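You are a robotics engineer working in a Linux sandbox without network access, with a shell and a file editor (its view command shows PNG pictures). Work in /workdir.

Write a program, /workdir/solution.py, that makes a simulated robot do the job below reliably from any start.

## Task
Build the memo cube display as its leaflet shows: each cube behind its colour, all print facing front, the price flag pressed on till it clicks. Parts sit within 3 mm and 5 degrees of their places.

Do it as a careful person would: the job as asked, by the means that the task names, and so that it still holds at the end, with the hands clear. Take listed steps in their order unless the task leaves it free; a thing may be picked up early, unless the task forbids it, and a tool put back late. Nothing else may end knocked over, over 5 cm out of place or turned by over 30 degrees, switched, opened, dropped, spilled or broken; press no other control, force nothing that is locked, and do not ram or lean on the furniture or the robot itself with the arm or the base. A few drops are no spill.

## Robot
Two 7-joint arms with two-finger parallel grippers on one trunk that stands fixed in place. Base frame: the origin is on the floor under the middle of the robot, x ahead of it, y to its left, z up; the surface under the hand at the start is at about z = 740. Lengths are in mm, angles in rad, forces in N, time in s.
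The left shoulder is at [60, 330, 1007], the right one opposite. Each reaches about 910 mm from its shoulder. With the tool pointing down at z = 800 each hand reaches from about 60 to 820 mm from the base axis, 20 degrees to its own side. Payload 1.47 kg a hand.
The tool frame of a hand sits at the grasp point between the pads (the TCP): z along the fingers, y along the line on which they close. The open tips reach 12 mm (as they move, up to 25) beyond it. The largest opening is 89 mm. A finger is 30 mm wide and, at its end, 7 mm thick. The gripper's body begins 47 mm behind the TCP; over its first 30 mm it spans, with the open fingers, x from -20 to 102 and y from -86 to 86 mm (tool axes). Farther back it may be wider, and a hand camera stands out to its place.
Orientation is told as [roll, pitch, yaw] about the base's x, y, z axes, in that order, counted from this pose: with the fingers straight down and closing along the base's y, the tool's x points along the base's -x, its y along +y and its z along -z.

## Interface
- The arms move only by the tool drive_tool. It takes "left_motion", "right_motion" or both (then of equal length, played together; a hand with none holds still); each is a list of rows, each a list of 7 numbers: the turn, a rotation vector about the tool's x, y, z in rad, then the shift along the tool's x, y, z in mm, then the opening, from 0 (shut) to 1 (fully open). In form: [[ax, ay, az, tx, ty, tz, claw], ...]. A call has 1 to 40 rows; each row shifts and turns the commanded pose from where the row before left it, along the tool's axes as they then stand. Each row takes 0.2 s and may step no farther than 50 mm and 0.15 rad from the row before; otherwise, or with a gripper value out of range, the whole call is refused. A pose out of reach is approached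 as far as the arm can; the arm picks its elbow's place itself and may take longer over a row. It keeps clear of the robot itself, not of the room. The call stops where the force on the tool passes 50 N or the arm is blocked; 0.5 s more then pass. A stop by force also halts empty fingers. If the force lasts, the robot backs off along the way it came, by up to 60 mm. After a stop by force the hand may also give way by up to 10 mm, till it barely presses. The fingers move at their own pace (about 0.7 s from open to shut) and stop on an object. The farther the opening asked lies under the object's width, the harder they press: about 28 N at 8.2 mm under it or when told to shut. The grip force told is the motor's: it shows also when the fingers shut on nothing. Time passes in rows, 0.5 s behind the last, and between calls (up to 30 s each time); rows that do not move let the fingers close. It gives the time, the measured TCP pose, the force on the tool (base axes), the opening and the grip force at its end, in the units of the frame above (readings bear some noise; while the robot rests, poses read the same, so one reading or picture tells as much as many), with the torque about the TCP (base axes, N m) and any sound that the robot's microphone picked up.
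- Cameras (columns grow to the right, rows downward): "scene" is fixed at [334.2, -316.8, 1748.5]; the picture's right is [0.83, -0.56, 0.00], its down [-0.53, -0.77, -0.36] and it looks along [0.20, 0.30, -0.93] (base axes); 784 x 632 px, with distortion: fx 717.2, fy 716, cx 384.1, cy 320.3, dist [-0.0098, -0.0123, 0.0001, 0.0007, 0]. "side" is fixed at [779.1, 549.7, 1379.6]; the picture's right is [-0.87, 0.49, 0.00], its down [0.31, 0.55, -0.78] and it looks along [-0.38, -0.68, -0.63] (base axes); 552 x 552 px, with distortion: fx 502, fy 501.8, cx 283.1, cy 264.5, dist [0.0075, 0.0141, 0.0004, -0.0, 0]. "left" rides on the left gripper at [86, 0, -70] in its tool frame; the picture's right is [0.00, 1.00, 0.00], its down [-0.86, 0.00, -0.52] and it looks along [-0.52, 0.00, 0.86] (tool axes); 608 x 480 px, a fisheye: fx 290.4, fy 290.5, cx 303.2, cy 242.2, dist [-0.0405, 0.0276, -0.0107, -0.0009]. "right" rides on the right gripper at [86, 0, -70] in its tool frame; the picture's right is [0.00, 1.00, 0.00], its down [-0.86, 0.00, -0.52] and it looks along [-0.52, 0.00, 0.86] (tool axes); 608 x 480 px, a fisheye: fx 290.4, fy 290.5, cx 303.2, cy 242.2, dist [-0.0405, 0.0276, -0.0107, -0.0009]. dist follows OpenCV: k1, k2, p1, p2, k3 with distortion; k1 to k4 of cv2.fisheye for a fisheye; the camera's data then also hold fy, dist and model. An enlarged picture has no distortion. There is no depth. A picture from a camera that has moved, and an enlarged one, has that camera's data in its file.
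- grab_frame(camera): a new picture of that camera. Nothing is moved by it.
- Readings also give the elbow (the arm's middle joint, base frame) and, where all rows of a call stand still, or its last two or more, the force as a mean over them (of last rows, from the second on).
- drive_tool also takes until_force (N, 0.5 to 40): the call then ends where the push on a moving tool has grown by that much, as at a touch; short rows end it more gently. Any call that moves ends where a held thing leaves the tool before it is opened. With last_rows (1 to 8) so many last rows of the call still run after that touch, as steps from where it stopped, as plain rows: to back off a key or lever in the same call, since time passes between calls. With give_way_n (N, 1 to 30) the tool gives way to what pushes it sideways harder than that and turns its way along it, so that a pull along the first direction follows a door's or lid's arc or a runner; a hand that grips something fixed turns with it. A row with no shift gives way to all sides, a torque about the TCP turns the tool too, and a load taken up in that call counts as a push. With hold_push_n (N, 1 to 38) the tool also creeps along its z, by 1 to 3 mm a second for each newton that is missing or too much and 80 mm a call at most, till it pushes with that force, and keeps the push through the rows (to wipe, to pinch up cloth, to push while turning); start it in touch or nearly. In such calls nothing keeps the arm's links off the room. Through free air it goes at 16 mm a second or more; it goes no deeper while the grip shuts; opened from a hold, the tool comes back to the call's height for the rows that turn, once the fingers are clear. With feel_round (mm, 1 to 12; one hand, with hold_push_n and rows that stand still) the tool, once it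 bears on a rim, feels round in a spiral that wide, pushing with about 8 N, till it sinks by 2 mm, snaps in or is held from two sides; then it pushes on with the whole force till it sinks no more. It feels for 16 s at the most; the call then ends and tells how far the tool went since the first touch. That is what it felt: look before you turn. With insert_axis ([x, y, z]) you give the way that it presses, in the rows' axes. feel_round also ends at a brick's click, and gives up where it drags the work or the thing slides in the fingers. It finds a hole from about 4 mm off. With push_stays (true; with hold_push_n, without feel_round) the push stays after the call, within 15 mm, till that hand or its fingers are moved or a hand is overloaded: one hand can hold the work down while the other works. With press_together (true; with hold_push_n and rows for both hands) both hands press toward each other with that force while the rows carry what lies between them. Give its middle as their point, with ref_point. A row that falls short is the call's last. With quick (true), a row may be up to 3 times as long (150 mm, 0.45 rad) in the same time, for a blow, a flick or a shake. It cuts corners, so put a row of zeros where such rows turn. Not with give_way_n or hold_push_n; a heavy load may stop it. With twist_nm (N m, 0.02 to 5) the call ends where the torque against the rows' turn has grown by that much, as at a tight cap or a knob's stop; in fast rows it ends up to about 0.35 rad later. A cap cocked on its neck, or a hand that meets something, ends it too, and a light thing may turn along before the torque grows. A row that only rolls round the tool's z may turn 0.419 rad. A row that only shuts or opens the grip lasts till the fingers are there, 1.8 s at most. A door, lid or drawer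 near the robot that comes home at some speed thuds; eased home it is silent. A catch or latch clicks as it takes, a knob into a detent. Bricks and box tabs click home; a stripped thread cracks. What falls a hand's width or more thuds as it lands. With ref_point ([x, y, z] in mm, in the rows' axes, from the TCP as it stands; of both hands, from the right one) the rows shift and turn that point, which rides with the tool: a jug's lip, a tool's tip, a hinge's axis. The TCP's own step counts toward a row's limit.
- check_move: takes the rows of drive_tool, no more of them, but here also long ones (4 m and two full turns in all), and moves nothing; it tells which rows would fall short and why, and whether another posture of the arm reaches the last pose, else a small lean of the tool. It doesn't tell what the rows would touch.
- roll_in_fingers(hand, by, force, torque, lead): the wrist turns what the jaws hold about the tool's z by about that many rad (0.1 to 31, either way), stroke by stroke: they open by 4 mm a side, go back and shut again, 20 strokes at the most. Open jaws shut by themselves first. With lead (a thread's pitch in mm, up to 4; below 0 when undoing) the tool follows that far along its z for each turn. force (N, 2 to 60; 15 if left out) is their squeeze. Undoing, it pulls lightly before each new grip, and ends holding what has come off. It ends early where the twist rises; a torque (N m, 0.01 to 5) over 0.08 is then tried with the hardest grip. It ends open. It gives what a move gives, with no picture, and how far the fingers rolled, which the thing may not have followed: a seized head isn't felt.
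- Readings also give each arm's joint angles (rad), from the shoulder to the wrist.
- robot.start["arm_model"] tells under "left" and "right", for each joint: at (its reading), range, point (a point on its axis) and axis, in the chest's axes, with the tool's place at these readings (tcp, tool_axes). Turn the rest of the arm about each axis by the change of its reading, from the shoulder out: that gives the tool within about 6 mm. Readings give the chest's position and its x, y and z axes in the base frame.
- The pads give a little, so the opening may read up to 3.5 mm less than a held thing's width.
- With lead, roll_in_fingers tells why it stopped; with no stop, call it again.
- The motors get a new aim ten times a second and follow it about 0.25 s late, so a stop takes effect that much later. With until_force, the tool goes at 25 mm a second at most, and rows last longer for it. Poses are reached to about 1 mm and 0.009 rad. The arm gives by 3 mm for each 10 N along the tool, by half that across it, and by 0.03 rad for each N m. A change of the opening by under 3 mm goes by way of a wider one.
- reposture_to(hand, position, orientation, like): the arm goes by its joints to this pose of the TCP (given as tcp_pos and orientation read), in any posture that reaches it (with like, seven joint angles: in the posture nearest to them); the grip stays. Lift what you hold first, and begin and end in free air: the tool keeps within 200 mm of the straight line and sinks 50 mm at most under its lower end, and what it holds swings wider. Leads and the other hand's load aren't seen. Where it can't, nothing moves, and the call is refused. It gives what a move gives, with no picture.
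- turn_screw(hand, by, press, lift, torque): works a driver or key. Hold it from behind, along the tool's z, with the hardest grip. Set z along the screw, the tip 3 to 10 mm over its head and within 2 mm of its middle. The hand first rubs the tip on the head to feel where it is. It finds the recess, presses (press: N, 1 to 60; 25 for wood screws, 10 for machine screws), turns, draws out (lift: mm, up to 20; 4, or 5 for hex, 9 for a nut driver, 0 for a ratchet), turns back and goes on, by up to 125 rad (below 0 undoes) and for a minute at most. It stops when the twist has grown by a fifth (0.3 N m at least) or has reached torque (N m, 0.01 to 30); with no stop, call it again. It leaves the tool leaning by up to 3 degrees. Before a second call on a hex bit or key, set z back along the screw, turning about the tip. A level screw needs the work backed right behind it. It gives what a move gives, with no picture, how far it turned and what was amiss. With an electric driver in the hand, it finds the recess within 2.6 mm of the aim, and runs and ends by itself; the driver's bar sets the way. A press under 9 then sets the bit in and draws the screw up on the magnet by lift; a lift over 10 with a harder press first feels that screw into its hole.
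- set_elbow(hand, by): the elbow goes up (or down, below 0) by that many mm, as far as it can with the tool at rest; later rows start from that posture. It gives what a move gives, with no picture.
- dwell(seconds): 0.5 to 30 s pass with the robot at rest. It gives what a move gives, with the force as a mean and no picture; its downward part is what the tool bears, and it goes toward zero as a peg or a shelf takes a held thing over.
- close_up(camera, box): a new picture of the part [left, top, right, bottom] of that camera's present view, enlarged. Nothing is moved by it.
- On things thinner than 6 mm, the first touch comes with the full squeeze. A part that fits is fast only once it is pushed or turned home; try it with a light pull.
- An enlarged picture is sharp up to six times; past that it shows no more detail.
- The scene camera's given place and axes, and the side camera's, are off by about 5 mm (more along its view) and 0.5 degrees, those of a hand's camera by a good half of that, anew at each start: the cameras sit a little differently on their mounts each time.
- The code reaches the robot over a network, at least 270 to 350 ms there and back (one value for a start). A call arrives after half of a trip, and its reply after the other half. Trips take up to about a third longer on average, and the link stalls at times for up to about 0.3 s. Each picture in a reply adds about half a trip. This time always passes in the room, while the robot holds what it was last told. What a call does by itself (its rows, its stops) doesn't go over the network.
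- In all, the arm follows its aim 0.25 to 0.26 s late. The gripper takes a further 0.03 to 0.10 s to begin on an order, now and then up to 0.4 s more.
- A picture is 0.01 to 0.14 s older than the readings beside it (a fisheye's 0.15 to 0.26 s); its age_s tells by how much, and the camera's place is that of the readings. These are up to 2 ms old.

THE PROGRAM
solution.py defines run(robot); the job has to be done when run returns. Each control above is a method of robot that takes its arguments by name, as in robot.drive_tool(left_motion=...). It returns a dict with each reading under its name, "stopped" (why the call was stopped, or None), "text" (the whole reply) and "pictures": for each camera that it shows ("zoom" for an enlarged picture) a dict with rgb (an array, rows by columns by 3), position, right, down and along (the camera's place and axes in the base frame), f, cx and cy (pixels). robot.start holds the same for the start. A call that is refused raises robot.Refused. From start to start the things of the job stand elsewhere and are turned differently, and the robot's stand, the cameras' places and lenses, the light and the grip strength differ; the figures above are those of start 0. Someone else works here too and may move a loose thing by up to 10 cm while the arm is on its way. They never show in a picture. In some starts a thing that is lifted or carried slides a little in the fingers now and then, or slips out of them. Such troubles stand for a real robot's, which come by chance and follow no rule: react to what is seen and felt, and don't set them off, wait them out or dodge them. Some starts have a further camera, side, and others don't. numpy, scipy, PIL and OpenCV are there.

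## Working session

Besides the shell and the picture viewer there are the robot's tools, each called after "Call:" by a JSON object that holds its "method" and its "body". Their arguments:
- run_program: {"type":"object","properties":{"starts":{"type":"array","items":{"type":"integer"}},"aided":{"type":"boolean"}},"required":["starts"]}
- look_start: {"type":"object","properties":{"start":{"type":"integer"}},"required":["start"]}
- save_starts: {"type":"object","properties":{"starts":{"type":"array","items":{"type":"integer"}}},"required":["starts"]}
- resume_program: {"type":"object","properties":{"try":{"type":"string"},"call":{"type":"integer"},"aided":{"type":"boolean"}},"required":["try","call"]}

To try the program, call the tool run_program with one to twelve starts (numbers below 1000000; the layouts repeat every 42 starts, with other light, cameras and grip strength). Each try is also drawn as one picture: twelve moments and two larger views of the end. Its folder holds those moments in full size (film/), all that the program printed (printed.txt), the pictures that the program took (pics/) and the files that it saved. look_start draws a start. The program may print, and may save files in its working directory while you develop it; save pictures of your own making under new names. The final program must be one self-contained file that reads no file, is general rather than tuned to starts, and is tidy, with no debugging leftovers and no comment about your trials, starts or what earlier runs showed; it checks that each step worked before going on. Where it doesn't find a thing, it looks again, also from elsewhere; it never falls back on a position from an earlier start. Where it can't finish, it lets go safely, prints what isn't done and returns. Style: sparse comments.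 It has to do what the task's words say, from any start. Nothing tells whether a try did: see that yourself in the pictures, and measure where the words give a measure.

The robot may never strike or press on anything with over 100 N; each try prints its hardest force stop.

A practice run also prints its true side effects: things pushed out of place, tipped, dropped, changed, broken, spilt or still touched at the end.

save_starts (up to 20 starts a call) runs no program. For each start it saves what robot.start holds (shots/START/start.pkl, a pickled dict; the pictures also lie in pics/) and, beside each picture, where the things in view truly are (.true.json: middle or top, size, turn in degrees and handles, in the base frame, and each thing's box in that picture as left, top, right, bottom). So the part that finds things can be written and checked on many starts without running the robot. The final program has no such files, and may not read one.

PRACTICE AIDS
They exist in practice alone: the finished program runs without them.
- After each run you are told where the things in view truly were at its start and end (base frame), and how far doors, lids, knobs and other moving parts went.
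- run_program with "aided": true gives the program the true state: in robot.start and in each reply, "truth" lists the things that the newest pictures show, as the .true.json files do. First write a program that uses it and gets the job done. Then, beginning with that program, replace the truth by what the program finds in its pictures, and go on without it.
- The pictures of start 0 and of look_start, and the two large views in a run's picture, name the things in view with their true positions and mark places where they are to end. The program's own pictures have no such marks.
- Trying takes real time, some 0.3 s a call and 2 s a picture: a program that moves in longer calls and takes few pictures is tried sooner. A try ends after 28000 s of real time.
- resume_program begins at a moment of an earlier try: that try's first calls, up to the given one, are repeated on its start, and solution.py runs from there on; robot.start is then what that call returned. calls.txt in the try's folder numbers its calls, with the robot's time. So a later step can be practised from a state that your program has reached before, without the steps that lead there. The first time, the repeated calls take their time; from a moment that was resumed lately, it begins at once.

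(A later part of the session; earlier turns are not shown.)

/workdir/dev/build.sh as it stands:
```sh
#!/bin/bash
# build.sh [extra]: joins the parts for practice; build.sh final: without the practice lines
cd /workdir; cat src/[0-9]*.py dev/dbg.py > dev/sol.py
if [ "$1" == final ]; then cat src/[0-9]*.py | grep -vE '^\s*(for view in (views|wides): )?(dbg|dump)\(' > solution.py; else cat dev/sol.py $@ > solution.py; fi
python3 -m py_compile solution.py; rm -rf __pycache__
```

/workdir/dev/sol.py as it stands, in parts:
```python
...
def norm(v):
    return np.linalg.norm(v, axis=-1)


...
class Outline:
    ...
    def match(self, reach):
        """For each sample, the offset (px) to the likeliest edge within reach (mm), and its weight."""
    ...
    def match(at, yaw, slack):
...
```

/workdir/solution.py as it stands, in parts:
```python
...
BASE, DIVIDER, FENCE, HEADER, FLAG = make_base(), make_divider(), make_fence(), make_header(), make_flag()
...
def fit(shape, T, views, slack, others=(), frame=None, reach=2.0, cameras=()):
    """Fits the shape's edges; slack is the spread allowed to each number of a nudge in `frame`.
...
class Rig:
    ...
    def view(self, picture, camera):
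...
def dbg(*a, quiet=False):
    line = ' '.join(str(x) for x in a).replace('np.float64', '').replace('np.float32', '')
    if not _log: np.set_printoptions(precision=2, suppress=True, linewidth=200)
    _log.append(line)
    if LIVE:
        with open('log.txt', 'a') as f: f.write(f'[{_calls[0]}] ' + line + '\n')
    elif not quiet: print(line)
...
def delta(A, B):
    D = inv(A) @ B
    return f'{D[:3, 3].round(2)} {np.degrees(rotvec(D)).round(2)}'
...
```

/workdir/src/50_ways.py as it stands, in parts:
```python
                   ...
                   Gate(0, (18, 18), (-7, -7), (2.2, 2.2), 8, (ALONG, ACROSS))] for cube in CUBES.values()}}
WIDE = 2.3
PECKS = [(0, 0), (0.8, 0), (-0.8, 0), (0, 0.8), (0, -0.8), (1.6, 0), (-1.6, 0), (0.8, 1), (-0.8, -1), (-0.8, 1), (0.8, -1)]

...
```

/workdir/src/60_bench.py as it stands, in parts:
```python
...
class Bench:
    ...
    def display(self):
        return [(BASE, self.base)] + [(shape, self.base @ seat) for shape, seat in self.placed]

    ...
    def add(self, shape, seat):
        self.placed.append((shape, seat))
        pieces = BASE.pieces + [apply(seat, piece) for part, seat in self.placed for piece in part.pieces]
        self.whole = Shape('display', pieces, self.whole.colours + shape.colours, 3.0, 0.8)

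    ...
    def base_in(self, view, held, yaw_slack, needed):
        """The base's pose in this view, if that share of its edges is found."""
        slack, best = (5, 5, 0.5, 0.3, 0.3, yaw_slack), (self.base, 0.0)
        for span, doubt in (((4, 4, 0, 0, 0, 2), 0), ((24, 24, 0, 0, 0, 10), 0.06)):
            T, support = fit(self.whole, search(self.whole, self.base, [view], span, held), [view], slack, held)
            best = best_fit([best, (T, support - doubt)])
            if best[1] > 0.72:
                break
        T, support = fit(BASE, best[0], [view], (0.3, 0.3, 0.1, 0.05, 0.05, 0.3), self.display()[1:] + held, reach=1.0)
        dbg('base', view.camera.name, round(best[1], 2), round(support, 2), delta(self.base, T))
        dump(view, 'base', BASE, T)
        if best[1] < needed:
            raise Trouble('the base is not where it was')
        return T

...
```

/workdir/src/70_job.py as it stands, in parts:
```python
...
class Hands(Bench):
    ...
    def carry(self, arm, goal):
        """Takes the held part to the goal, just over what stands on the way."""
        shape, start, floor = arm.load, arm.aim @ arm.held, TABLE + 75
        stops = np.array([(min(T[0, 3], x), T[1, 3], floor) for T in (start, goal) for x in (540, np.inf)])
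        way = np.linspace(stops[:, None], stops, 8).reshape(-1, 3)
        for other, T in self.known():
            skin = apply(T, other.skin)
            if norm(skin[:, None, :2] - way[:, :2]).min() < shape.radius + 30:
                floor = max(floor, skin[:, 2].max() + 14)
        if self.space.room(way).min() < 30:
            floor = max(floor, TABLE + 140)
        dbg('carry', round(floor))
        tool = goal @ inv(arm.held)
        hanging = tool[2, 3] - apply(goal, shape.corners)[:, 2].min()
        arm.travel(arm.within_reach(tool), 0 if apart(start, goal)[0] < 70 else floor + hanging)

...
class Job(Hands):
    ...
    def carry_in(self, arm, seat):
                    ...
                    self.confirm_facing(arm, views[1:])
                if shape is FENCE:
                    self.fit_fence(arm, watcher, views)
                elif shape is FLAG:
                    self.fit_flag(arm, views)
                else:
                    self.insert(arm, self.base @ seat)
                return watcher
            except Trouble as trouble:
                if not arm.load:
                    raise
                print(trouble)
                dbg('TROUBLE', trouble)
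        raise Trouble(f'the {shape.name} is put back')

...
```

View /workdir/out/a.png

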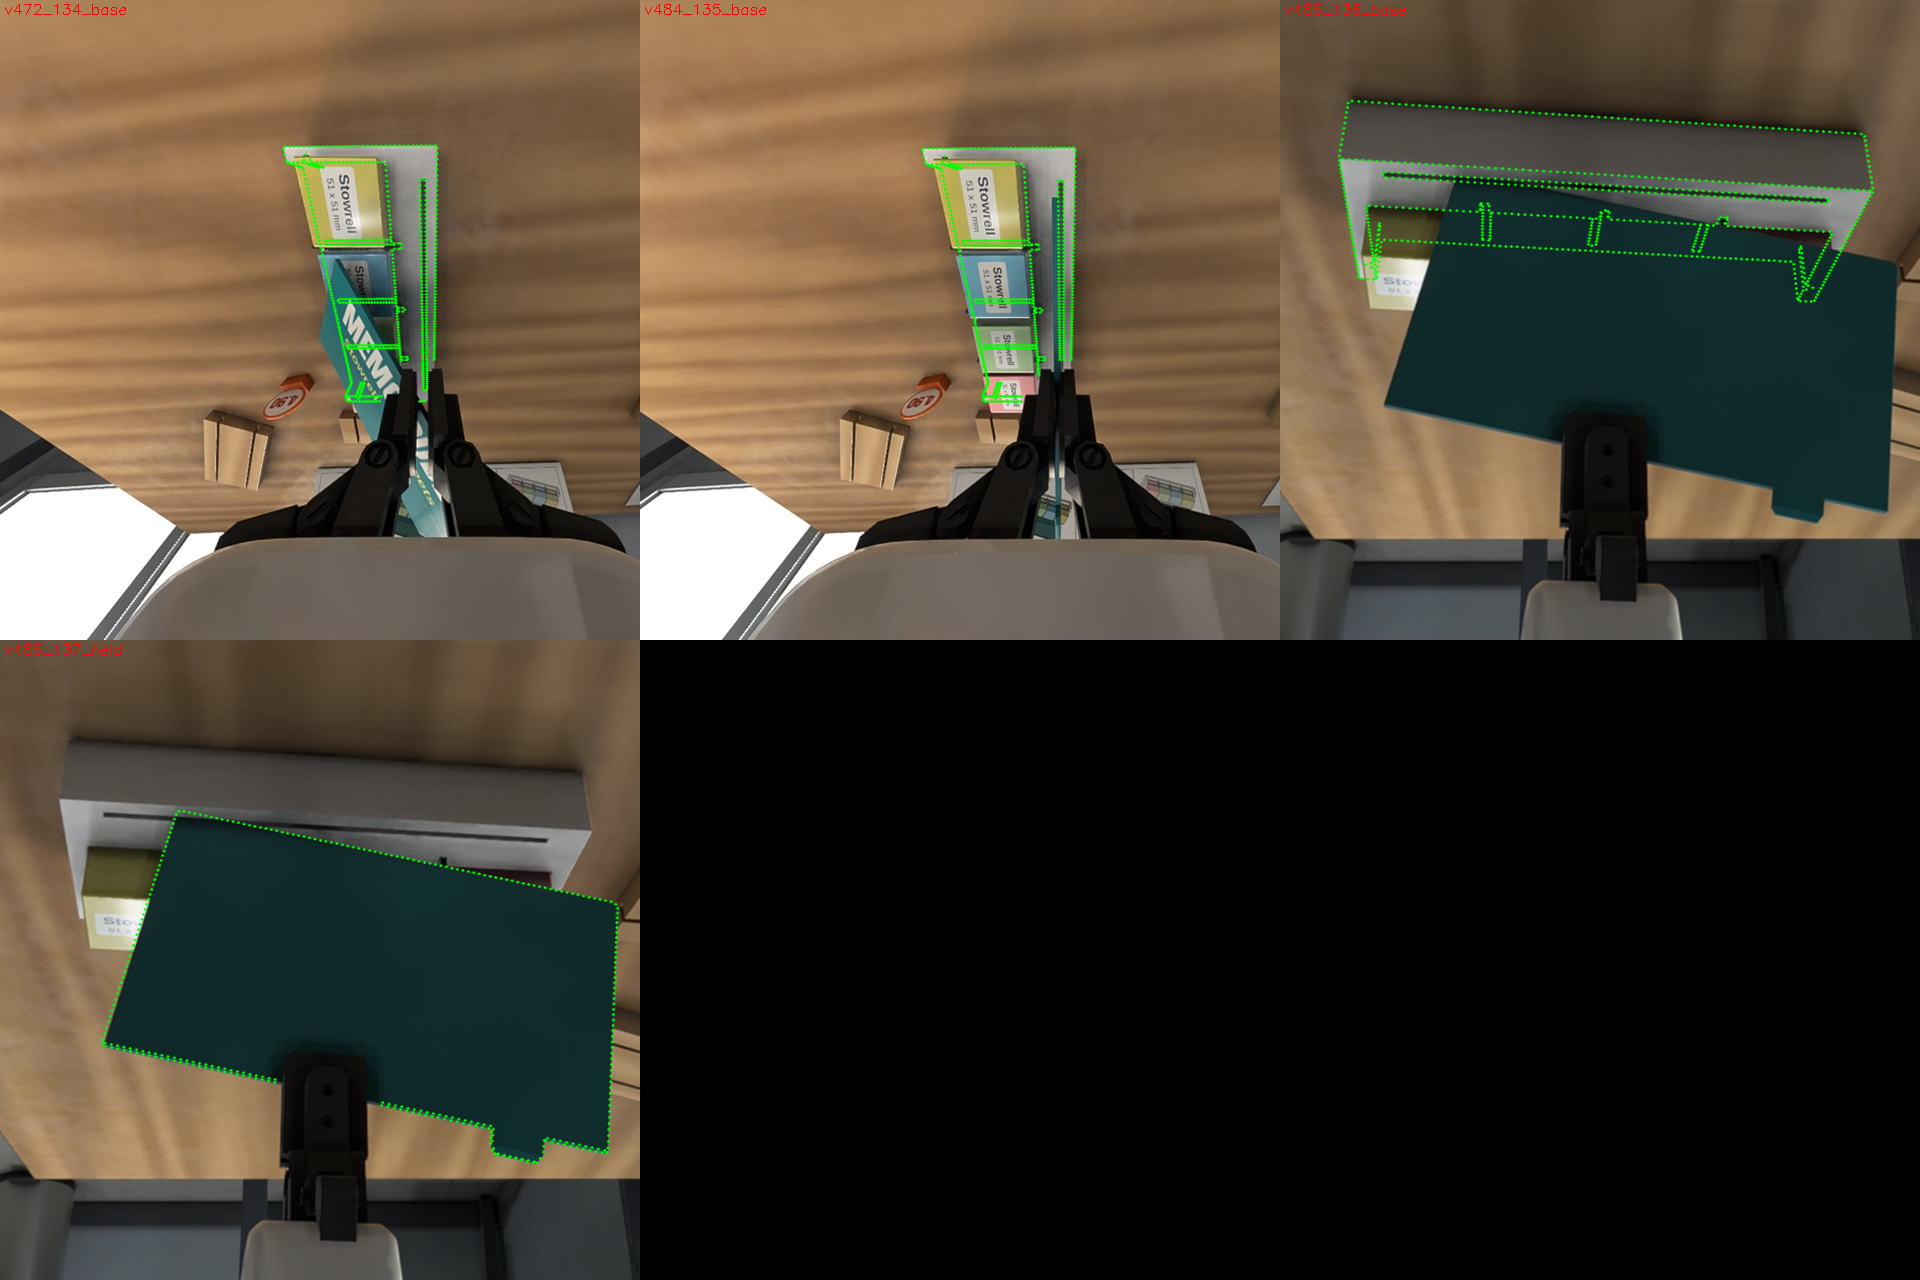

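```bash
cd /workdir && python3 - <<'E'
import glob,re,collections
import numpy as np
rows=collections.defaultdict(list)
for f in sorted(glob.glob('runs/02[2-9]_*/log.txt')+glob.glob('runs/030_*/log.txt')):
    part=None
    for l in open(f):
        m=re.match(r'\[\d+\] ==== (.*) \d+',l)
        if m: part=m.group(1).split()[-1]
        m=re.match(r'\[(\d+)\] in hand (\S+) \[(.*?)\] \[(.*?)\]',l)
        if m:
            d=np.array(m.group(3).split(),float); a=np.array(m.group(4).split(),float)
            rows[part].append((f.split('/')[1],m.group(1),float(m.group(2)),d,a))
for p,r in rows.items():
    big=[x for x in r if np.linalg.norm(x[3])>5 or np.linalg.norm(x[4])>4]
    print(p,len(r),len(big))
    for x in big: print('   ',*x)
E
grep -h "travel short" runs/02[6-9]_*/log.txt runs/030_*/log.txt | cut -c1-230
```

```text
divider 257 7
    022_start2 185 0.85 [  0.25   0.46 -13.72] [ 0.93 -0.81 -0.31]
    026_start130 108 0.86 [-12.23   0.62  -0.14] [ 0.07  0.51 -0.23]
    026_start150 72 0.68 [  2.25   0.48 -15.89] [ 0.51 -3.52 -0.67]
    026_start150 260 0.69 [  3.06  -0.1  -13.92] [-0.19 -2.73  0.  ]
    027_start137 193 0.86 [ 5.09  0.45 -0.25] [ 0.13 -0.09  0.37]
    028_start156 90 0.86 [ 0.45 -0.21 -5.05] [-0.03 -0.51  0.2 ]
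    030_start166 105 0.78 [-0.47 -0.31 -8.13] [ 0.13 -1.03 -0.17]
fence 181 18
    022_start33 262 0.33 [  1.81   0.87 -23.34] [-0.05 -8.12 -0.42]
    024_start64 267 0.73 [ 1.34 -0.04 -5.72] [ 0.39 -2.89  0.13]
    024_start78 195 0.5 [-0.83  0.24  5.23] [ 0.05  2.47 -0.02]
    026_start132 209 0.6 [-0.23 -3.92 -3.15] [-0.06 -0.58  1.42]
    026_start150 296 0.64 [  4.99   0.63 -23.07] [ -0.   -12.18  -0.05]
    026_start150 305 0.67 [ 1.24 -0.35 -6.74] [-0.11 -3.13 -0.04]
    027_start139 182 0.67 [ 1.89  0.52 -7.59] [-0.07 -5.08 -0.25]
    027_start143 169 0.67 [ 3.73 -0.3  -5.09] [ 0.06 -3.18 -0.12]
    028_start153 184 0.81 [ 1.2   0.51 -7.45] [ 0.12 -4.27  0.08]
    028_start154 175 0.8 [-0.39  0.91 -6.09] [ 0.08 -2.78 -0.24]
    028_start158 210 0.69 [  2.84   0.32 -13.59] [ 0.09 -6.83 -0.14]
    029_start166 181 0.67 [ 1.41  0.16 -5.68] [-0.1  -2.43 -0.08]
    029_start169 184 0.78 [-0.58 -0.51 -7.06] [ 0.16  3.99 -0.1 ]
    029_start171 231 0.87 [ 0.82 -0.12  5.15] [-0.18 -2.42 -0.05]
    029_start172 193 0.87 [ 0.34  0.36 -5.98] [ 0.24 -2.53  0.01]
    030_start166 264 0.72 [  2.97   0.1  -15.15] [-0.18 -7.27 -0.07]
    030_start178 222 0.67 [ -5.3    0.9  -25.22] [0.03 0.23 0.08]
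    030_start182 201 0.45 [ -0.23   0.06 -23.11] [ 0.   -0.16 -0.03]
cube 297 21
    024_start64 400 1.0 [-0.44  0.78 -7.15] [0.06 0.39 0.24]
    024_start80 334 0.98 [-0.53  0.2  -7.24] [0.12 0.99 0.  ]
    024_start80 367 0.97 [-0.02  0.3  -6.01] [ 0.07  0.39 -0.12]
    026_start127 242 0.99 [ 0.04 -0.64 -6.68] [-0.05  1.04  0.22]
    027_start136 382 0.91 [ 0.96  0.4  -7.41] [ 0.04 -1.33 -0.09]
    027_start137 430 1.0 [ 1.02 -0.29 -5.47] [-0.02 -0.98 -0.1 ]
    027_start139 346 0.99 [ 0.37  0.27 -5.59] [0.   0.14 0.  ]
    027_start142 376 1.0 [-0.03 -0.13 -6.52] [-0.04  1.2   0.1 ]
    028_start152 246 0.96 [-0.05 -0.3  -5.97] [0.13 0.76 0.14]
    028_start154 248 1.0 [-0.48  0.36 -6.03] [0.03 0.61 0.14]
    028_start158 278 0.97 [ -0.02  -0.13 -13.89] [0.03 0.88 0.06]
    028_start158 375 0.92 [-0.09  0.66 -5.92] [-0.27  0.07 -0.22]
    029_start166 225 0.96 [-0.21  0.33 -8.36] [-0.18  1.23  0.19]
    029_start166 283 0.41 [-9.6   2.06  3.58] [ 0.02  1.88 -0.13]
    029_start166 309 0.47 [-7.15 -0.25  0.4 ] [0.06 1.77 0.17]
    029_start166 335 0.36 [15.91  0.65 -9.13] [ 0.02 -1.99  0.48]
    029_start166 362 0.48 [-9.7   0.77  6.29] [-0.11  3.87 -0.27]
    029_start169 258 0.91 [ 0.18  0.09 -9.4 ] [0.06 0.03 0.07]
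    030_start175 314 0.94 [ -0.2    0.58 -11.56] [ 0.11  0.57 -0.03]
    030_start175 348 1.0 [-0.74  0.31 -5.18] [ 0.13  0.41 -0.07]
    030_start176 288 0.96 [ 0.49  0.47 -5.12] [-0.07 -0.73  0.14]
flag 101 2
    024_start79 435 1.0 [-0.65  0.08 -5.3 ] [ 0.2   0.91 -0.  ]
    030_start179 396 1.0 [-1.000e-02  0.000e+00 -1.167e+01] [-0.17  0.09  0.21]
header 78 6
    022_start41 565 0.87 [ 0.08 -0.   -9.31] [-0.    0.43 -0.  ]
    024_start85 395 0.7 [ 0.67 -0.   -6.96] [-0.    0.06 -0.  ]
    027_start138 348 0.67 [ 0.05 -0.   -8.08] [ 0.    0.01 -0.  ]
    027_start142 447 0.79 [-0.57  0.   -4.99] [-0.    0.09  0.  ]
    030_start166 485 0.6 [ 30.7    0.   -13.74] [  0.   -10.32   0.  ]
    030_start175 384 0.7 [ -0.2   0.  -15.2] [ 0.   -0.64 -0.  ]
[168] travel short left [328. -44. 973.] ((27.8338538723419), (0.08085238490633911)) -2.69 [ 0.45 -0.13  0.44  2.13  0.07  1.12 -2.72] None
[169] travel short left [328. -44. 973.] ((26.94117207767373), (0.07180590683770144)) -2.73 [ 0.46 -0.12  0.44  2.13  0.07  1.13 -2.73] None
[173] travel short left [ 323. -105. 1007.] ((90.32178145914467), (0.3537055057085471)) -2.2 [ 2.18 -0.3  -1.16  2.12 -0.29  1.16 -2.23] None
[175] travel short left [ 323. -105. 1007.] ((90.32178145914467), (0.3547049568504201)) -2.21 [ 2.02 -0.22 -1.03  2.12 -0.2   1.14 -2.3 ] None
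[176] travel short left [ 323. -105. 1007.] ((90.32178145914467), (0.3547049568504201)) -2.2 [ 2.02 -0.22 -1.03  2.12 -0.2   1.14 -2.3 ] None
[177] travel short left [ 323. -105. 1007.] ((90.32178145914467), (0.3547049568504201)) -2.2 [ 2.02 -0.22 -1.03  2.12 -0.2   1.14 -2.3 ] None
[178] travel short left [ 345.  -53. 1007.] ((47.88848750835196), (0.4529647678668402)) -2.61 [ 2.02 -0.22 -1.03  2.12 -0.2   1.14 -2.3 ] None
[179] travel short left [ 345.  -53. 1007.] ((47.88848750835196), (0.4529647678668402)) -2.61 [ 2.02 -0.22 -1.03  2.12 -0.2   1.14 -2.3 ] None
[413] travel short right [ 180. -291.  945.] ((17.673744620671336), (0.03337660454881346)) -1.15 [ 0.14 -1.36  0.14  2.94  0.1   1.57 -1.44] None
[20] travel short left [446.  22. 932.] ((11.441199876319706), (0.007349775578823046)) -2.3 [ 0.09  0.09  0.6   2.09 -0.13  0.93 -2.24] None
[478] travel short right [529.  28. 910.] ((39.83261559543934), (0.08299308724205033)) -2.38 [ 0.25  0.47  0.52  1.56 -0.28  1.1  -2.21] stopped in row 17 (right hand): the arm was blocked; the commanded pose is now the measured o
[479] travel short right [529.  28. 910.] ((36.46968060493081), (0.06807319451486997)) -2.33 [ 0.23  0.47  0.52  1.57 -0.27  1.11 -2.22] None
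[480] travel short right [529.  28. 910.] ((24.751283796371496), (0.04542737140043017)) -2.33 [ 0.23  0.53  0.52  1.62 -0.26  1.1  -2.23] None
[481] travel short right [529.  28. 910.] ((11.421950042450254), (0.023962130569350832)) -2.34 [ 0.24  0.52  0.52  1.6  -0.27  1.12 -2.22] None
```

```bash
cd /workdir && cp -r src src_old9 && python3 - <<'E'
def sub(path, a, b):
    s = open(path).read()
    assert s.count(a) == 1, (path, a, s.count(a))
    open(path, 'w').write(s.replace(a, b))
sub('src/70_job.py', "skin[:, 2].max() + 14)", "skin[:, 2].max() + 28)")
sub('src/70_job.py', '"""Takes the held part to the goal, just over what stands on the way."""', '"""Takes the held part to the goal, clear of what stands on the way even if it slides in the fingers."""')
sub('src/70_job.py', """    except Trouble as trouble:
        print(f'Not finished""", """    except Exception as trouble:
        print(f'Not finished""")
sub('src/50_ways.py', "WIDE = 2.3\n", "WIDE = 2.3  # a part that ends farther than this from its line has gone beside the gate\n")
sub('src/60_bench.py', """        T, support = fit(BASE, best[0], [view], (0.3, 0.3, 0.1, 0.05, 0.05, 0.3), self.display()[1:] + held, reach=1.0)
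        dbg('base', view.camera.name, round(best[1], 2), round(support, 2), delta(self.base, T))""", """        T, _ = fit(BASE, best[0], [view], (0.3, 0.3, 0.1, 0.05, 0.05, 0.3), self.display()[1:] + held, reach=1.0)
        dbg('base', view.camera.name, round(best[1], 2), round(_, 2), delta(self.base, T))""")
E
dev/build.sh final; wc -l solution.py; grep -nE "dbg|dump|truth|pickle|open\(|err\(|delta\(|tail\(|sound\(" solution.py; python3 -m pyflakes solution.py 2>&1 | head; awk 'length>125' solution.py | wc -l
python3 - <<'E'
import ast,collections,re
src=open('/workdir/solution.py').read()
t=ast.parse(src)
names=collections.Counter(re.findall(r'[A-Za-z_]\w*',src))
for n in ast.walk(t):
    if isinstance(n,(ast.FunctionDef,ast.ClassDef)) and names[n.name]<2: print('unused def',n.name)
    if isinstance(n,ast.FunctionDef):
        st={x.id for x in ast.walk(n) if isinstance(x,ast.Name) and isinstance(x.ctx,ast.Store)}|{a.arg for a in n.args.args}
        ld={x.id for x in ast.walk(n) if isinstance(x,ast.Name) and isinstance(x.ctx,ast.Load)}
        u=st-ld-{'_','self'}
        if u: print(n.name,u)
for n in t.body:
    if isinstance(n,ast.Assign):
        for x in ast.walk(n):
            if isinstance(x,ast.Name) and isinstance(x.ctx,ast.Store) and names[x.id]<2: print('unused const',x.id)
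attrs=collections.Counter(); stores=set()
for n in ast.walk(t):
    if isinstance(n,ast.Attribute):
        (stores.add(n.attr) if isinstance(n.ctx,ast.Store) else attrs.update([n.attr]))
print('attrs never read',[a for a in stores if not attrs[a]])
E
grep -n "#" solution.py | cut -c1-170
```

```text
1955 solution.py
python3.13: No module named pyflakes
0
unused def run
attrs never read []
18:# ---------------------------------------------------------------- poses
87:# ---------------------------------------------------------------- shapes
156:# Each part's frame: origin under its middle, x to the right and y to the back as seen from its front.
210:# The piece of its holder that hides a plate's foot, in the plate's frame.
216:# Where a part shows which way it faces: the notch, the patches, the lettering.
253:# ---------------------------------------------------------------- pictures
255:# Against the table's wood: log red/green, log blue/green, and the range of the log brightness.
531:# ---------------------------------------------------------------- finding things
735:# ---------------------------------------------------------------- the robot
1009:# ---------------------------------------------------------------- ways to hold and to fit the parts
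1017:# Where the watching hand's camera may stand: the slope of its sight, its distance and the tool's lean.
1020:# A part goes in through gates, its leading end first. A gate gives how far the part keeps off the wall at that end,
1021:# the heights of both ends over the seat (before it, after it, and under which it is passed), the force that ends
1022:# a try, and two ways to try beside.
1037:WIDE = 2.3  # a part that ends farther than this from its line has gone beside the gate
1064:# A way to hold a part: the tool's pose in its frame, the width between the pads and the side that the hand comes from.
1165:# ---------------------------------------------------------------- what is where
1449:# ---------------------------------------------------------------- handling the parts
1504:        # The tips go forward as the fingers shut; at a plate's edges they are to end on what it lies on.
1661:# ---------------------------------------------------------------- the job
```

Call:
{"method": "run_program", "body": {"starts": [185,186,187,188,189,190,191,192,193,194,195,196]}}

```text
start 185: the program ran to its end; ended at 859 s after 453 calls; force stops 0; side effects: none; picture: runs/031_start185/film.png
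truly, at the start (base frame, mm): display base middle [498.0, -86.0, 757.0], turned -100.0 degrees; divider middle [650.0, -105.0, 762.0], turned -76.0 degrees; divider middle [660.0, -144.0, 762.0], turned -76.0 degrees; divider middle [669.0, -183.0, 762.0], turned -76.0 degrees; front fence middle [689.0, -349.0, 758.0], turned -179.0 degrees; header board middle [690.0, -395.0, 808.0], turned -179.0 degrees; memo cube middle [689.0, 205.0, 765.0], turned -104.0 degrees; memo cube middle [634.0, 92.0, 765.0], turned -65.0 degrees; memo cube middle [498.0, 178.0, 765.0], turned -63.0 degrees; memo cube middle [526.0, 87.0, 765.0], turned -82.0 degrees; price flag middle [567.0, -269.0, 772.0], turned -36.0 degrees; marker cap middle [505.0, 270.0, 756.0], turned -90.0 degrees; nib holder middle [575.0, 270.0, 766.0], turned -90.0 degrees; divider holder middle [659.0, -144.0, 748.0], turned -76.0 degrees; marker cap middle [505.0, 330.0, 756.0], turned -90.0 degrees; ink cartridge middle [665.0, 285.0, 803.0], turned -90.0 degrees
truly, at the end (base frame, mm): display base middle [498.0, -86.0, 757.0], turned -100.0 degrees; divider middle [487.0, -84.0, 764.0], turned -100.0 degrees; divider middle [478.0, -138.0, 764.0], turned -100.0 degrees; divider middle [497.0, -29.0, 764.0], turned -100.0 degrees; front fence middle [461.0, -79.0, 763.0], turned -100.0 degrees; header board middle [541.0, -93.0, 813.0], turned -100.0 degrees; memo cube middle [504.0, -2.0, 776.0], turned -100.0 degrees; memo cube middle [494.0, -57.0, 776.0], turned -100.0 degrees; memo cube middle [484.0, -112.0, 776.0], turned -100.0 degrees; memo cube middle [475.0, -166.0, 776.0], turned -100.0 degrees; price flag middle [531.0, -157.0, 898.0], turned -100.0 degrees; marker cap middle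 [505.0, 390.0, 756.0], turned -90.0 degrees; marker block middle [540.0, 550.0, 757.0], turned -90.0 degrees; marker cap middle [505.0, 330.0, 756.0], turned -90.0 degrees; nib holder middle [575.0, 390.0, 766.0], turned -90.0 degrees
the divider slipped out of the fingers

start 186: the program ran to its end; ended at 753 s after 426 calls; force stops 0; side effects: none; picture: runs/031_start186/film.png
truly, at the start (base frame, mm): display base middle [369.0, -135.0, 757.0], turned -64.0 degrees; divider middle [668.0, -169.0, 762.0], turned -90.0 degrees; divider middle [668.0, -209.0, 762.0], turned -90.0 degrees; divider middle [668.0, -249.0, 762.0], turned -90.0 degrees; front fence middle [572.0, -327.0, 758.0], turned -170.0 degrees; header board middle [580.0, -372.0, 808.0], turned -170.0 degrees; memo cube middle [587.0, 121.0, 765.0], turned -77.0 degrees; memo cube middle [539.0, -93.0, 765.0], turned -109.0 degrees; memo cube middle [382.0, 77.0, 765.0], turned -94.0 degrees; memo cube middle [596.0, -7.0, 765.0], turned -160.0 degrees; price flag middle [613.0, -97.0, 772.0], turned -37.0 degrees; marker cap middle [505.0, 220.0, 756.0], turned -90.0 degrees; marker cap middle [505.0, 280.0, 756.0], turned -90.0 degrees; nib holder middle [575.0, 220.0, 766.0], turned -90.0 degrees; nib holder middle [575.0, 280.0, 766.0], turned -90.0 degrees; marker cap middle [505.0, 340.0, 756.0], turned -90.0 degrees
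truly, at the end (base frame, mm): display base middle [369.0, -135.0, 757.0], turned -64.0 degrees; divider middle [383.0, -190.0, 764.0], turned -64.0 degrees; divider middle [335.0, -90.0, 764.0], turned -64.0 degrees; divider middle [359.0, -140.0, 764.0], turned -64.0 degrees; front fence middle [335.0, -151.0, 763.0], turned -64.0 degrees; header board middle [407.0, -116.0, 813.0], turned -64.0 degrees; memo cube middle [325.0, -64.0, 776.0], turned -65.0 degrees; memo cube middle [348.0, -113.0, 776.0], turned -64.0 degrees; memo cube middle [372.0, -164.0, 776.0], turned -64.0 degrees; memo cube middle [396.0, -215.0, 776.0], turned -65.0 degrees; price flag middle [436.0, -175.0, 898.0], turned -65.0 degrees; marker block middle [540.0, 500.0, 757.0], turned -90.0 degrees; marker cap middle [505.0, 340.0, 756.0], turned -90.0 degrees

start 187: the program ran to its end; ended at 723 s after 415 calls; force stops 0; side effects: none; picture: runs/031_start187/film.png
truly, at the start (base frame, mm): display base middle [473.0, -96.0, 757.0], turned -115.0 degrees; divider middle [652.0, -112.0, 762.0], turned -73.0 degrees; divider middle [663.0, -150.0, 762.0], turned -73.0 degrees; divider middle [675.0, -188.0, 762.0], turned -73.0 degrees; front fence middle [560.0, -373.0, 758.0], turned 147.0 degrees; header board middle [535.0, -411.0, 808.0], turned 147.0 degrees; memo cube middle [692.0, 215.0, 765.0], turned -96.0 degrees; memo cube middle [630.0, 65.0, 765.0], turned -126.0 degrees; memo cube middle [458.0, 201.0, 765.0], turned 115.0 degrees; memo cube middle [444.0, 87.0, 765.0], turned 88.0 degrees; price flag middle [424.0, -268.0, 772.0], turned -103.0 degrees; marker cap middle [505.0, 270.0, 756.0], turned -90.0 degrees; nib holder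 middle [575.0, 270.0, 766.0], turned -90.0 degrees; marker cap middle [505.0, 330.0, 756.0], turned -90.0 degrees; ink cartridge middle [665.0, 285.0, 803.0], turned -90.0 degrees; nib holder middle [575.0, 330.0, 766.0], turned -90.0 degrees
truly, at the end (base frame, mm): display base middle [473.0, -96.0, 757.0], turned -114.0 degrees; divider middle [486.0, -41.0, 764.0], turned -114.0 degrees; divider middle [440.0, -142.0, 764.0], turned -114.0 degrees; divider middle [463.0, -91.0, 764.0], turned -114.0 degrees; front fence middle [439.0, -81.0, 763.0], turned -114.0 degrees; header board middle [512.0, -114.0, 813.0], turned -114.0 degrees; memo cube middle [499.0, -17.0, 776.0], turned -114.0 degrees; memo cube middle [476.0, -67.0, 776.0], turned -114.0 degrees; memo cube middle [453.0, -117.0, 776.0], turned -115.0 degrees; memo cube middle [431.0, -167.0, 776.0], turned -114.0 degrees; price flag middle [486.0, -173.0, 898.0], turned -114.0 degrees; marker cap middle [505.0, 390.0, 756.0], turned -90.0 degrees; marker block middle [540.0, 550.0, 757.0], turned -90.0 degrees; marker cap middle [505.0, 330.0, 756.0], turned -90.0 degrees; board holder middle [547.0, -394.0, 749.0], turned 148.0 degrees; nib holder middle [575.0, 390.0, 766.0], turned -90.0 degrees
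the fence rests on a wall

start 188: the program ran to its end; ended at 808 s after 434 calls; force stops 0; side effects: none; picture: runs/031_start188/film.png
truly, at the start (base frame, mm): display base middle [469.0, -2.0, 757.0], turned -22.0 degrees; divider middle [724.0, -68.0, 762.0], turned -119.0 degrees; divider middle [705.0, -102.0, 762.0], turned -119.0 degrees; divider middle [685.0, -137.0, 762.0], turned -119.0 degrees; front fence middle [525.0, -236.0, 758.0], turned 179.0 degrees; header board middle [525.0, -282.0, 808.0], turned 179.0 degrees; memo cube middle [590.0, 213.0, 765.0], turned -74.0 degrees; memo cube middle [677.0, 89.0, 765.0], turned -126.0 degrees; memo cube middle [408.0, 166.0, 765.0], turned -75.0 degrees; memo cube middle [506.0, 170.0, 765.0], turned -39.0 degrees; price flag middle [445.0, -159.0, 772.0], turned 73.0 degrees; board holder middle [525.0, -260.0, 749.0], turned 179.0 degrees; marker cap middle [505.0, 320.0, 756.0], turned -90.0 degrees; nib holder middle [575.0, 320.0, 766.0], turned -90.0 degrees; marker cap middle [505.0, 380.0, 756.0], turned -90.0 degrees; divider holder middle [704.0, -102.0, 748.0], turned -119.0 degrees
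truly, at the end (base frame, mm): display base middle [470.0, -2.0, 757.0], turned -22.0 degrees; divider middle [414.0, 8.0, 764.0], turned -22.0 degrees; divider middle [465.0, -12.0, 764.0], turned -22.0 degrees; divider middle [517.0, -33.0, 764.0], turned -22.0 degrees; front fence middle [455.0, -37.0, 763.0], turned -22.0 degrees; header board middle [485.0, 38.0, 813.0], turned -22.0 degrees; memo cube middle [389.0, 20.0, 776.0], turned -22.0 degrees; memo cube middle [440.0, 0.0, 776.0], turned -22.0 degrees; memo cube middle [492.0, -21.0, 776.0], turned -22.0 degrees; memo cube middle [544.0, -42.0, 776.0], turned -22.0 degrees; price flag middle [546.0, 13.0, 898.0], turned -22.0 degrees; marker cap middle [505.0, 440.0, 756.0], turned -90.0 degrees; marker cap middle [505.0, 380.0, 756.0], turned -90.0 degrees; marker block middle [540.0, 600.0, 757.0], turned -90.0 degrees; nib holder middle [575.0, 440.0, 766.0], turned -90.0 degrees; marker cap middle [505.0, 320.0, 756.0], turned -90.0 degrees

start 189: the program ran to its end; ended at 761 s after 416 calls; force stops 0; side effects: none; picture: runs/031_start189/film.png
truly, at the start (base frame, mm): display base middle [491.0, -45.0, 757.0], turned 172.0 degrees; divider middle [712.0, -119.0, 762.0], turned -93.0 degrees; divider middle [710.0, -159.0, 762.0], turned -93.0 degrees; divider middle [707.0, -199.0, 762.0], turned -93.0 degrees; front fence middle [645.0, -306.0, 758.0], turned 173.0 degrees; header board middle [640.0, -351.0, 808.0], turned 173.0 degrees; memo cube middle [682.0, 240.0, 765.0], turned -86.0 degrees; memo cube middle [649.0, 118.0, 765.0], turned -98.0 degrees; memo cube middle [545.0, 225.0, 765.0], turned -124.0 degrees; memo cube middle [457.0,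 77.0, 765.0], turned -96.0 degrees; price flag middle [543.0, -237.0, 772.0], turned -81.0 degrees; marker cap middle [555.0, 320.0, 756.0], turned -90.0 degrees; nib holder middle [625.0, 320.0, 766.0], turned -90.0 degrees; marker cap middle [555.0, 380.0, 756.0], turned -90.0 degrees; nib holder middle [625.0, 380.0, 766.0], turned -90.0 degrees; ink cartridge middle [715.0, 335.0, 803.0], turned -90.0 degrees
truly, at the end (base frame, mm): display base middle [491.0, -45.0, 757.0], turned 172.0 degrees; divider middle [492.0, -34.0, 764.0], turned 172.0 degrees; divider middle [548.0, -42.0, 764.0], turned 172.0 degrees; divider middle [437.0, -26.0, 764.0], turned 172.0 degrees; front fence middle [496.0, -8.0, 763.0], turned 172.0 degrees; header board middle [485.0, -88.0, 813.0], turned 172.0 degrees; memo cube middle [575.0, -48.0, 776.0], turned 172.0 degrees; memo cube middle [521.0, -40.0, 776.0], turned 172.0 degrees; memo cube middle [464.0, -31.0, 776.0], turned 172.0 degrees; memo cube middle [409.0, -25.0, 776.0], turned 172.0 degrees; price flag middle [421.0, -81.0, 898.0], turned 172.0 degrees; marker cap middle [555.0, 440.0, 756.0], turned -90.0 degrees; marker cap middle [555.0, 380.0, 756.0], turned -90.0 degrees; marker block middle [590.0, 600.0, 757.0], turned -90.0 degrees

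start 190: the program ran to its end; ended at 817 s after 425 calls; force stops 0; side effects: none; picture: runs/031_start190/film.png
truly, at the start (base frame, mm): display base middle [443.0, 46.0, 757.0], turned 48.0 degrees; divider middle [645.0, -18.0, 762.0], turned -102.0 degrees; divider middle [637.0, -57.0, 762.0], turned -102.0 degrees; divider middle [629.0, -96.0, 762.0], turned -102.0 degrees; front fence middle [607.0, -219.0, 758.0], turned -164.0 degrees; header board middle [620.0, -263.0, 808.0], turned -164.0 degrees; memo cube middle [693.0, 356.0, 765.0], turned -106.0 degrees; memo cube middle [645.0, 220.0, 765.0], turned -62.0 degrees; memo cube middle [411.0, 266.0, 765.0], turned -57.0 degrees; memo cube middle [500.0, 264.0, 765.0], turned -95.0 degrees; price flag middle [466.0, -132.0, 772.0], turned -48.0 degrees; marker cap middle [505.0, 420.0, 756.0], turned -90.0 degrees; nib holder middle [575.0, 420.0, 766.0], turned -90.0 degrees; divider holder middle [637.0, -57.0, 748.0], turned -102.0 degrees; board holder middle [614.0, -242.0, 749.0], turned -164.0 degrees; marker cap middle [505.0, 480.0, 756.0], turned -90.0 degrees
truly, at the end (base frame, mm): display base middle [443.0, 46.0, 757.0], turned 48.0 degrees; divider middle [489.0, 79.0, 764.0], turned 47.0 degrees; divider middle [414.0, -3.0, 764.0], turned 47.0 degrees; divider middle [451.0, 38.0, 764.0], turned 48.0 degrees; front fence middle [471.0, 21.0, 763.0], turned 48.0 degrees; header board middle [412.0, 75.0, 813.0], turned 48.0 degrees; memo cube middle [394.0, -21.0, 776.0], turned 47.0 degrees; memo cube middle [432.0, 18.0, 776.0], turned 48.0 degrees; memo cube middle [469.0, 60.0, 776.0], turned 48.0 degrees; memo cube middle [507.0, 100.0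, 776.0], turned 47.0 degrees; price flag middle [455.0, 123.0, 898.0], turned 48.0 degrees; marker cap middle [505.0, 540.0, 756.0], turned -90.0 degrees; marker cap middle [505.0, 480.0, 756.0], turned -90.0 degrees; marker cap middle [505.0, 420.0, 756.0], turned -90.0 degrees; nib holder middle [575.0, 540.0, 766.0], turned -90.0 degrees; nib holder middle [575.0, 480.0, 766.0], turned -90.0 degrees

start 191: the program ran to its end; ended at 744 s after 435 calls; force stops 0; side effects: none; picture: runs/031_start191/film.png
truly, at the start (base frame, mm): display base middle [500.0, -40.0, 757.0], turned -85.0 degrees; divider middle [660.0, 4.0, 762.0], turned -77.0 degrees; divider middle [669.0, -35.0, 762.0], turned -77.0 degrees; divider middle [678.0, -74.0, 762.0], turned -77.0 degrees; front fence middle [710.0, -280.0, 758.0], turned 166.0 degrees; header board middle [699.0, -324.0, 808.0], turned 166.0 degrees; memo cube middle [702.0, 251.0, 765.0], turned -63.0 degrees; memo cube middle [643.0, 145.0, 765.0], turned 80.0 degrees; memo cube middle [492.0, 227.0, 765.0], turned 82.0 degrees; memo cube middle [446.0, 151.0, 765.0], turned -10.0 degrees; price flag middle [662.0, -195.0, 772.0], turned 56.0 degrees; marker cap middle [505.0, 320.0, 756.0], turned -90.0 degrees; nib holder middle [575.0, 320.0, 766.0], turned -90.0 degrees; marker cap middle [505.0, 380.0, 756.0], turned -90.0 degrees; ink cartridge middle [665.0, 335.0, 803.0], turned -90.0 degrees; nib holder middle [575.0, 380.0, 766.0], turned -90.0 degrees
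truly, at the end (base frame, mm): display base middle [500.0, -40.0, 757.0], turned -85.0 degrees; divider middle [489.0, -41.0, 764.0], turned -86.0 degrees; divider middle [484.0, 15.0, 764.0], turned -85.0 degrees; divider middle [493.0, -96.0, 764.0], turned -85.0 degrees; front fence middle [462.0, -43.0, 763.0], turned -85.0 degrees; header board middle [543.0, -36.0, 813.0], turned -85.0 degrees; memo cube middle [483.0, 43.0, 776.0], turned -85.0 degrees; memo cube middle [488.0, -12.0, 776.0], turned -85.0 degrees; memo cube middle [493.0, -69.0, 776.0], turned -85.0 degrees; memo cube middle [498.0, -124.0, 776.0], turned -85.0 degrees; price flag middle [548.0, -101.0, 898.0], turned -85.0 degrees; marker cap middle [505.0, 440.0, 756.0], turned -90.0 degrees; marker cap middle [505.0, 380.0, 756.0], turned -90.0 degrees; marker block middle [540.0, 600.0, 757.0], turned -90.0 degrees; nib holder middle [575.0, 440.0, 766.0], turned -90.0 degrees; marker cap middle [505.0, 320.0, 756.0], turned -90.0 degrees
the fence rests on a wall

start 192: the program ran to its end; ended at 876 s after 469 calls; force stops 0; side effects: none; picture: runs/031_start192/film.png
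truly, at the start (base frame, mm): display base middle [452.0, -37.0, 757.0], turned -32.0 degrees; divider middle [713.0, -15.0, 762.0], turned -87.0 degrees; divider middle [715.0, -55.0, 762.0], turned -87.0 degrees; divider middle [717.0, -94.0, 762.0], turned -87.0 degrees; front fence middle [676.0, -301.0, 758.0], turned 147.0 degrees; header board middle [651.0, -339.0, 808.0], turned 147.0 degrees; memo cube middle [721.0, 153.0, 765.0], turned -124.0 degrees; memo cube middle [674.0, 67.0, 765.0], turned 89.0 degrees; memo cube middle [641.0, 257.0, 765.0], turned -3.0 degrees; memo cube middle [431.0, 141.0, 765.0], turned -75.0 degrees; price flag middle [459.0, -202.0, 772.0], turned -121.0 degrees; marker cap middle [505.0, 320.0, 756.0], turned -90.0 degrees; nib holder middle [575.0, 320.0, 766.0], turned -90.0 degrees; marker cap middle [505.0, 380.0, 756.0], turned -90.0 degrees; ink cartridge middle [665.0, 335.0, 803.0], turned -90.0 degrees; nib holder middle [575.0, 380.0, 766.0], turned -90.0 degrees
truly, at the end (base frame, mm): display base middle [452.0, -37.0, 757.0], turned -32.0 degrees; divider middle [399.0, -17.0, 764.0], turned -31.0 degrees; divider middle [446.0, -46.0, 764.0], turned -32.0 degrees; divider middle [494.0, -75.0, 764.0], turned -31.0 degrees; front fence middle [433.0, -69.0, 763.0], turned -32.0 degrees; header board middle [475.0, -1.0, 813.0], turned -32.0 degrees; memo cube middle [377.0, -1.0, 776.0], turned -32.0 degrees; memo cube middle [424.0, -31.0, 776.0], turned -32.0 degrees; memo cube middle [471.0, -60.0, 776.0], turned -32.0 degrees; memo cube middle [518.0, -90.0, 776.0], turned -32.0 degrees; price flag middle [530.0, -35.0, 898.0], turned -32.0 degrees; marker cap middle [505.0, 440.0, 756.0],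 turned -90.0 degrees; marker cap middle [505.0, 380.0, 756.0], turned -90.0 degrees; marker block middle [540.0, 600.0, 757.0], turned -90.0 degrees; nib holder middle [575.0, 440.0, 766.0], turned -90.0 degrees; marker cap middle [505.0, 320.0, 756.0], turned -90.0 degrees
the pink cube slipped out of the fingers

start 193: the program ran to its end; ended at 955 s after 431 calls; force stops 0; side effects: none; picture: runs/031_start193/film.png
truly, at the start (base frame, mm): display base middle [456.0, 1.0, 757.0], turned 132.0 degrees; divider middle [710.0, 38.0, 762.0], turned -119.0 degrees; divider middle [691.0, 3.0, 762.0], turned -119.0 degrees; divider middle [672.0, -32.0, 762.0], turned -119.0 degrees; front fence middle [729.0, -263.0, 758.0], turned -164.0 degrees; header board middle [742.0, -307.0, 808.0], turned -164.0 degrees; memo cube middle [743.0, 303.0, 765.0], turned -124.0 degrees; memo cube middle [710.0, 142.0, 765.0], turned -71.0 degrees; memo cube middle [657.0, 301.0, 765.0], turned -108.0 degrees; memo cube middle [526.0, 178.0, 765.0], turned 56.0 degrees; price flag middle [709.0, -148.0, 772.0], turned -92.0 degrees; marker cap middle [555.0, 490.0, 756.0], turned -90.0 degrees; marker block middle [590.0, 650.0, 757.0], turned -90.0 degrees; marker cap middle [555.0, 430.0, 756.0], turned -90.0 degrees; divider holder middle [690.0, 3.0, 748.0], turned -119.0 degrees; nib holder middle [625.0, 490.0, 766.0], turned -90.0 degrees
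truly, at the end (base frame, mm): display base middle [456.0, 1.0, 757.0], turned 132.0 degrees; divider middle [707.0, 41.0, 762.0], turned -118.0 degrees; divider middle [511.0, -28.0, 767.0], turned 147.0 degrees; divider middle [672.0, -31.0, 762.0], turned -119.0 degrees; front fence middle [729.0, -263.0, 758.0], turned -164.0 degrees; header board middle [742.0, -307.0, 808.0], turned -164.0 degrees; memo cube middle [743.0, 303.0, 765.0], turned -124.0 degrees; memo cube middle [710.0, 142.0, 765.0], turned -71.0 degrees; memo cube middle [657.0, 301.0, 765.0], turned -108.0 degrees; memo cube middle [526.0, 178.0, 765.0], turned 56.0 degrees; price flag middle [709.0, -148.0, 772.0], turned -92.0 degrees; marker cap middle [555.0, 490.0, 756.0], turned -90.0 degrees; marker cap middle [555.0, 430.0, 756.0], turned -90.0 degrees; marker cap middle [555.0, 370.0, 756.0], turned -90.0 degrees
the divider slipped out of the fingers
the left hand met something
the left hand met something
the left hand met something
the left hand met something
the divider is put back
no hand can take the divider
the left hand met something
the left hand met something
the left hand met something
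the left hand met something
the divider is put back
the left hand met something
the left hand met something
the left hand met something
the left hand met something
the divider is put back
the left hand met something
the left hand met something
the left hand met something
the left hand met something
the divider is put back
the left hand met something
the left hand met something
the left hand met something
the left hand met something
the divider is put back
Not finished: the divider is not in place. Not fitted: yellow cube, blue cube, green cube, pink cube, header, flag, fence, divider, divider, divider.

start 194: the program ran to its end; ended at 1270 s after 624 calls; force stops 0; side effects: none; picture: runs/031_start194/film.png
truly, at the start (base frame, mm): display base middle [508.0, -50.0, 757.0], turned 176.0 degrees; divider middle [694.0, 3.0, 762.0], turned -77.0 degrees; divider middle [702.0, -36.0, 762.0], turned -77.0 degrees; divider middle [711.0, -75.0, 762.0], turned -77.0 degrees; front fence middle [663.0, -387.0, 758.0], turned -155.0 degrees; header board middle [682.0, -428.0, 808.0], turned -155.0 degrees; memo cube middle [692.0, 212.0, 765.0], turned -111.0 degrees; memo cube middle [644.0, 78.0, 765.0], turned -72.0 degrees; memo cube middle [498.0, 166.0, 765.0], turned -104.0 degrees; memo cube middle [488.0, 70.0, 765.0], turned -106.0 degrees; price flag middle [540.0, -251.0, 772.0], turned 133.0 degrees; marker cap middle [555.0, 270.0, 756.0], turned -90.0 degrees; nib holder middle [625.0, 270.0, 766.0], turned -90.0 degrees; marker cap middle [555.0, 330.0, 756.0], turned -90.0 degrees; nib holder middle [625.0, 330.0, 766.0], turned -90.0 degrees; ink cartridge middle [715.0, 285.0, 803.0], turned -90.0 degrees
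truly, at the end (base frame, mm): display base middle [500.0, -50.0, 757.0], turned 176.0 degrees; divider middle [557.0, -42.0, 764.0], turned 176.0 degrees; divider middle [501.0, -38.0, 764.0], turned 176.0 degrees; divider middle [446.0, -35.0, 764.0], turned 176.0 degrees; front fence middle [503.0, -12.0, 763.0], turned 176.0 degrees; header board middle [498.0, -92.0, 813.0], turned 176.0 degrees; memo cube middle [584.0, -46.0, 776.0], turned 176.0 degrees; memo cube middle [530.0, -43.0, 776.0], turned 176.0 degrees; memo cube middle [474.0, -39.0, 776.0], turned 176.0 degrees; memo cube middle [418.0, -35.0, 776.0], turned 176.0 degrees; price flag middle [433.0, -88.0, 898.0], turned 176.0 degrees; marker cap middle [555.0, 390.0, 756.0], turned -90.0 degrees; marker block middle [590.0, 550.0, 757.0], turned -90.0 degrees
the divider slipped out of the fingers
the yellow cube slipped out of the fingers
the yellow cube slipped out of the fingers

start 195: the program ran to its end; ended at 899 s after 469 calls; force stops 0; side effects: none; picture: runs/031_start195/film.png
truly, at the start (base frame, mm): display base middle [443.0, -13.0, 757.0], turned 165.0 degrees; divider middle [644.0, -43.0, 762.0], turned -85.0 degrees; divider middle [647.0, -83.0, 762.0], turned -85.0 degrees; divider middle [650.0, -123.0, 762.0], turned -85.0 degrees; front fence middle [542.0, -339.0, 758.0], turned -158.0 degrees; header board middle [560.0, -381.0, 808.0], turned -158.0 degrees; memo cube middle [678.0, 258.0, 765.0], turned -32.0 degrees; memo cube middle [623.0, 123.0, 765.0], turned -31.0 degrees; memo cube middle [381.0, 178.0, 765.0], turned -125.0 degrees; memo cube middle [482.0, 146.0, 765.0], turned -103.0 degrees; price flag middle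 [443.0, -149.0, 772.0], turned -67.0 degrees; ink cartridge middle [665.0, 335.0, 803.0], turned -90.0 degrees; nib holder middle [575.0, 320.0, 766.0], turned -90.0 degrees; marker cap middle [505.0, 320.0, 756.0], turned -90.0 degrees; ink cartridge middle [665.0, 380.0, 803.0], turned -90.0 degrees; nib holder middle [575.0, 380.0, 766.0], turned -90.0 degrees
truly, at the end (base frame, mm): display base middle [443.0, -13.0, 757.0], turned 165.0 degrees; divider middle [500.0, -16.0, 764.0], turned 165.0 degrees; divider middle [446.0, -2.0, 764.0], turned 165.0 degrees; divider middle [393.0, 13.0, 764.0], turned 165.0 degrees; front fence middle [453.0, 23.0, 763.0], turned 165.0 degrees; header board middle [432.0, -53.0, 813.0], turned 165.0 degrees; memo cube middle [526.0, -26.0, 776.0], turned 165.0 degrees; memo cube middle [473.0, -12.0, 776.0], turned 165.0 degrees; memo cube middle [420.0, 4.0, 776.0], turned 165.0 degrees; memo cube middle [366.0, 17.0, 776.0], turned 165.0 degrees; price flag middle [369.0, -35.0, 898.0], turned 165.0 degrees; marker cap middle [505.0, 440.0, 756.0], turned -90.0 degrees; marker cap middle [505.0, 380.0, 756.0], turned -90.0 degrees; marker block middle [540.0, 600.0, 757.0], turned -90.0 degrees; nib holder middle [575.0, 440.0, 766.0], turned -90.0 degrees; marker cap middle [505.0, 320.0, 756.0], turned -90.0 degrees
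the divider slipped out of the fingers

start 196: the program ran to its end; ended at 919 s after 475 calls; force stops 0; side effects: none; picture: runs/031_start196/film.png
truly, at the start (base frame, mm): display base middle [478.0, -38.0, 757.0], turned 102.0 degrees; divider middle [677.0, 9.0, 762.0], turned -101.0 degrees; divider middle [669.0, -30.0, 762.0], turned -101.0 degrees; divider middle [661.0, -69.0, 762.0], turned -101.0 degrees; front fence middle [681.0, -205.0, 758.0], turned 141.0 degrees; header board middle [653.0, -241.0, 808.0], turned 141.0 degrees; memo cube middle [712.0, 197.0, 765.0], turned 28.0 degrees; memo cube middle [670.0, 97.0, 765.0], turned -72.0 degrees; memo cube middle [604.0, 238.0, 765.0], turned -57.0 degrees; memo cube middle [439.0, 150.0, 765.0], turned -72.0 degrees; price flag middle [524.0, -207.0, 772.0], turned -75.0 degrees; marker cap middle [505.0, 320.0, 756.0], turned -90.0 degrees; nib holder middle [575.0, 320.0, 766.0], turned -90.0 degrees; board holder middle [666.0, -224.0, 749.0], turned 141.0 degrees; marker cap middle [505.0, 380.0, 756.0], turned -90.0 degrees; ink cartridge middle [665.0, 335.0, 803.0], turned -90.0 degrees
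truly, at the end (base frame, mm): display base middle [478.0, -38.0, 757.0], turned 102.0 degrees; divider middle [501.0, -91.0, 764.0], turned 102.0 degrees; divider middle [490.0, -36.0, 764.0], turned 101.0 degrees; divider middle [478.0, 19.0, 764.0], turned 102.0 degrees; front fence middle [515.0, -30.0, 763.0], turned 102.0 degrees; header board middle [437.0, -47.0, 813.0], turned 102.0 degrees; memo cube middle [505.0, -118.0, 776.0], turned 102.0 degrees; memo cube middle [494.0, -65.0, 776.0], turned 102.0 degrees; memo cube middle [482.0, -10.0, 776.0], turned 102.0 degrees; memo cube middle [470.0, 46.0, 776.0], turned 102.0 degrees; price flag middle [424.0, 16.0, 898.0], turned 102.0 degrees; marker cap middle [505.0, 440.0, 756.0], turned -90.0 degrees; marker cap middle [505.0, 380.0, 756.0], turned -90.0 degrees; marker block middle [540.0, 600.0, 757.0], turned -90.0 degrees; nib holder middle [575.0, 440.0, 766.0], turned -90.0 degrees; marker cap middle [505.0, 320.0, 756.0], turned -90.0 degrees
the left hand met something
```

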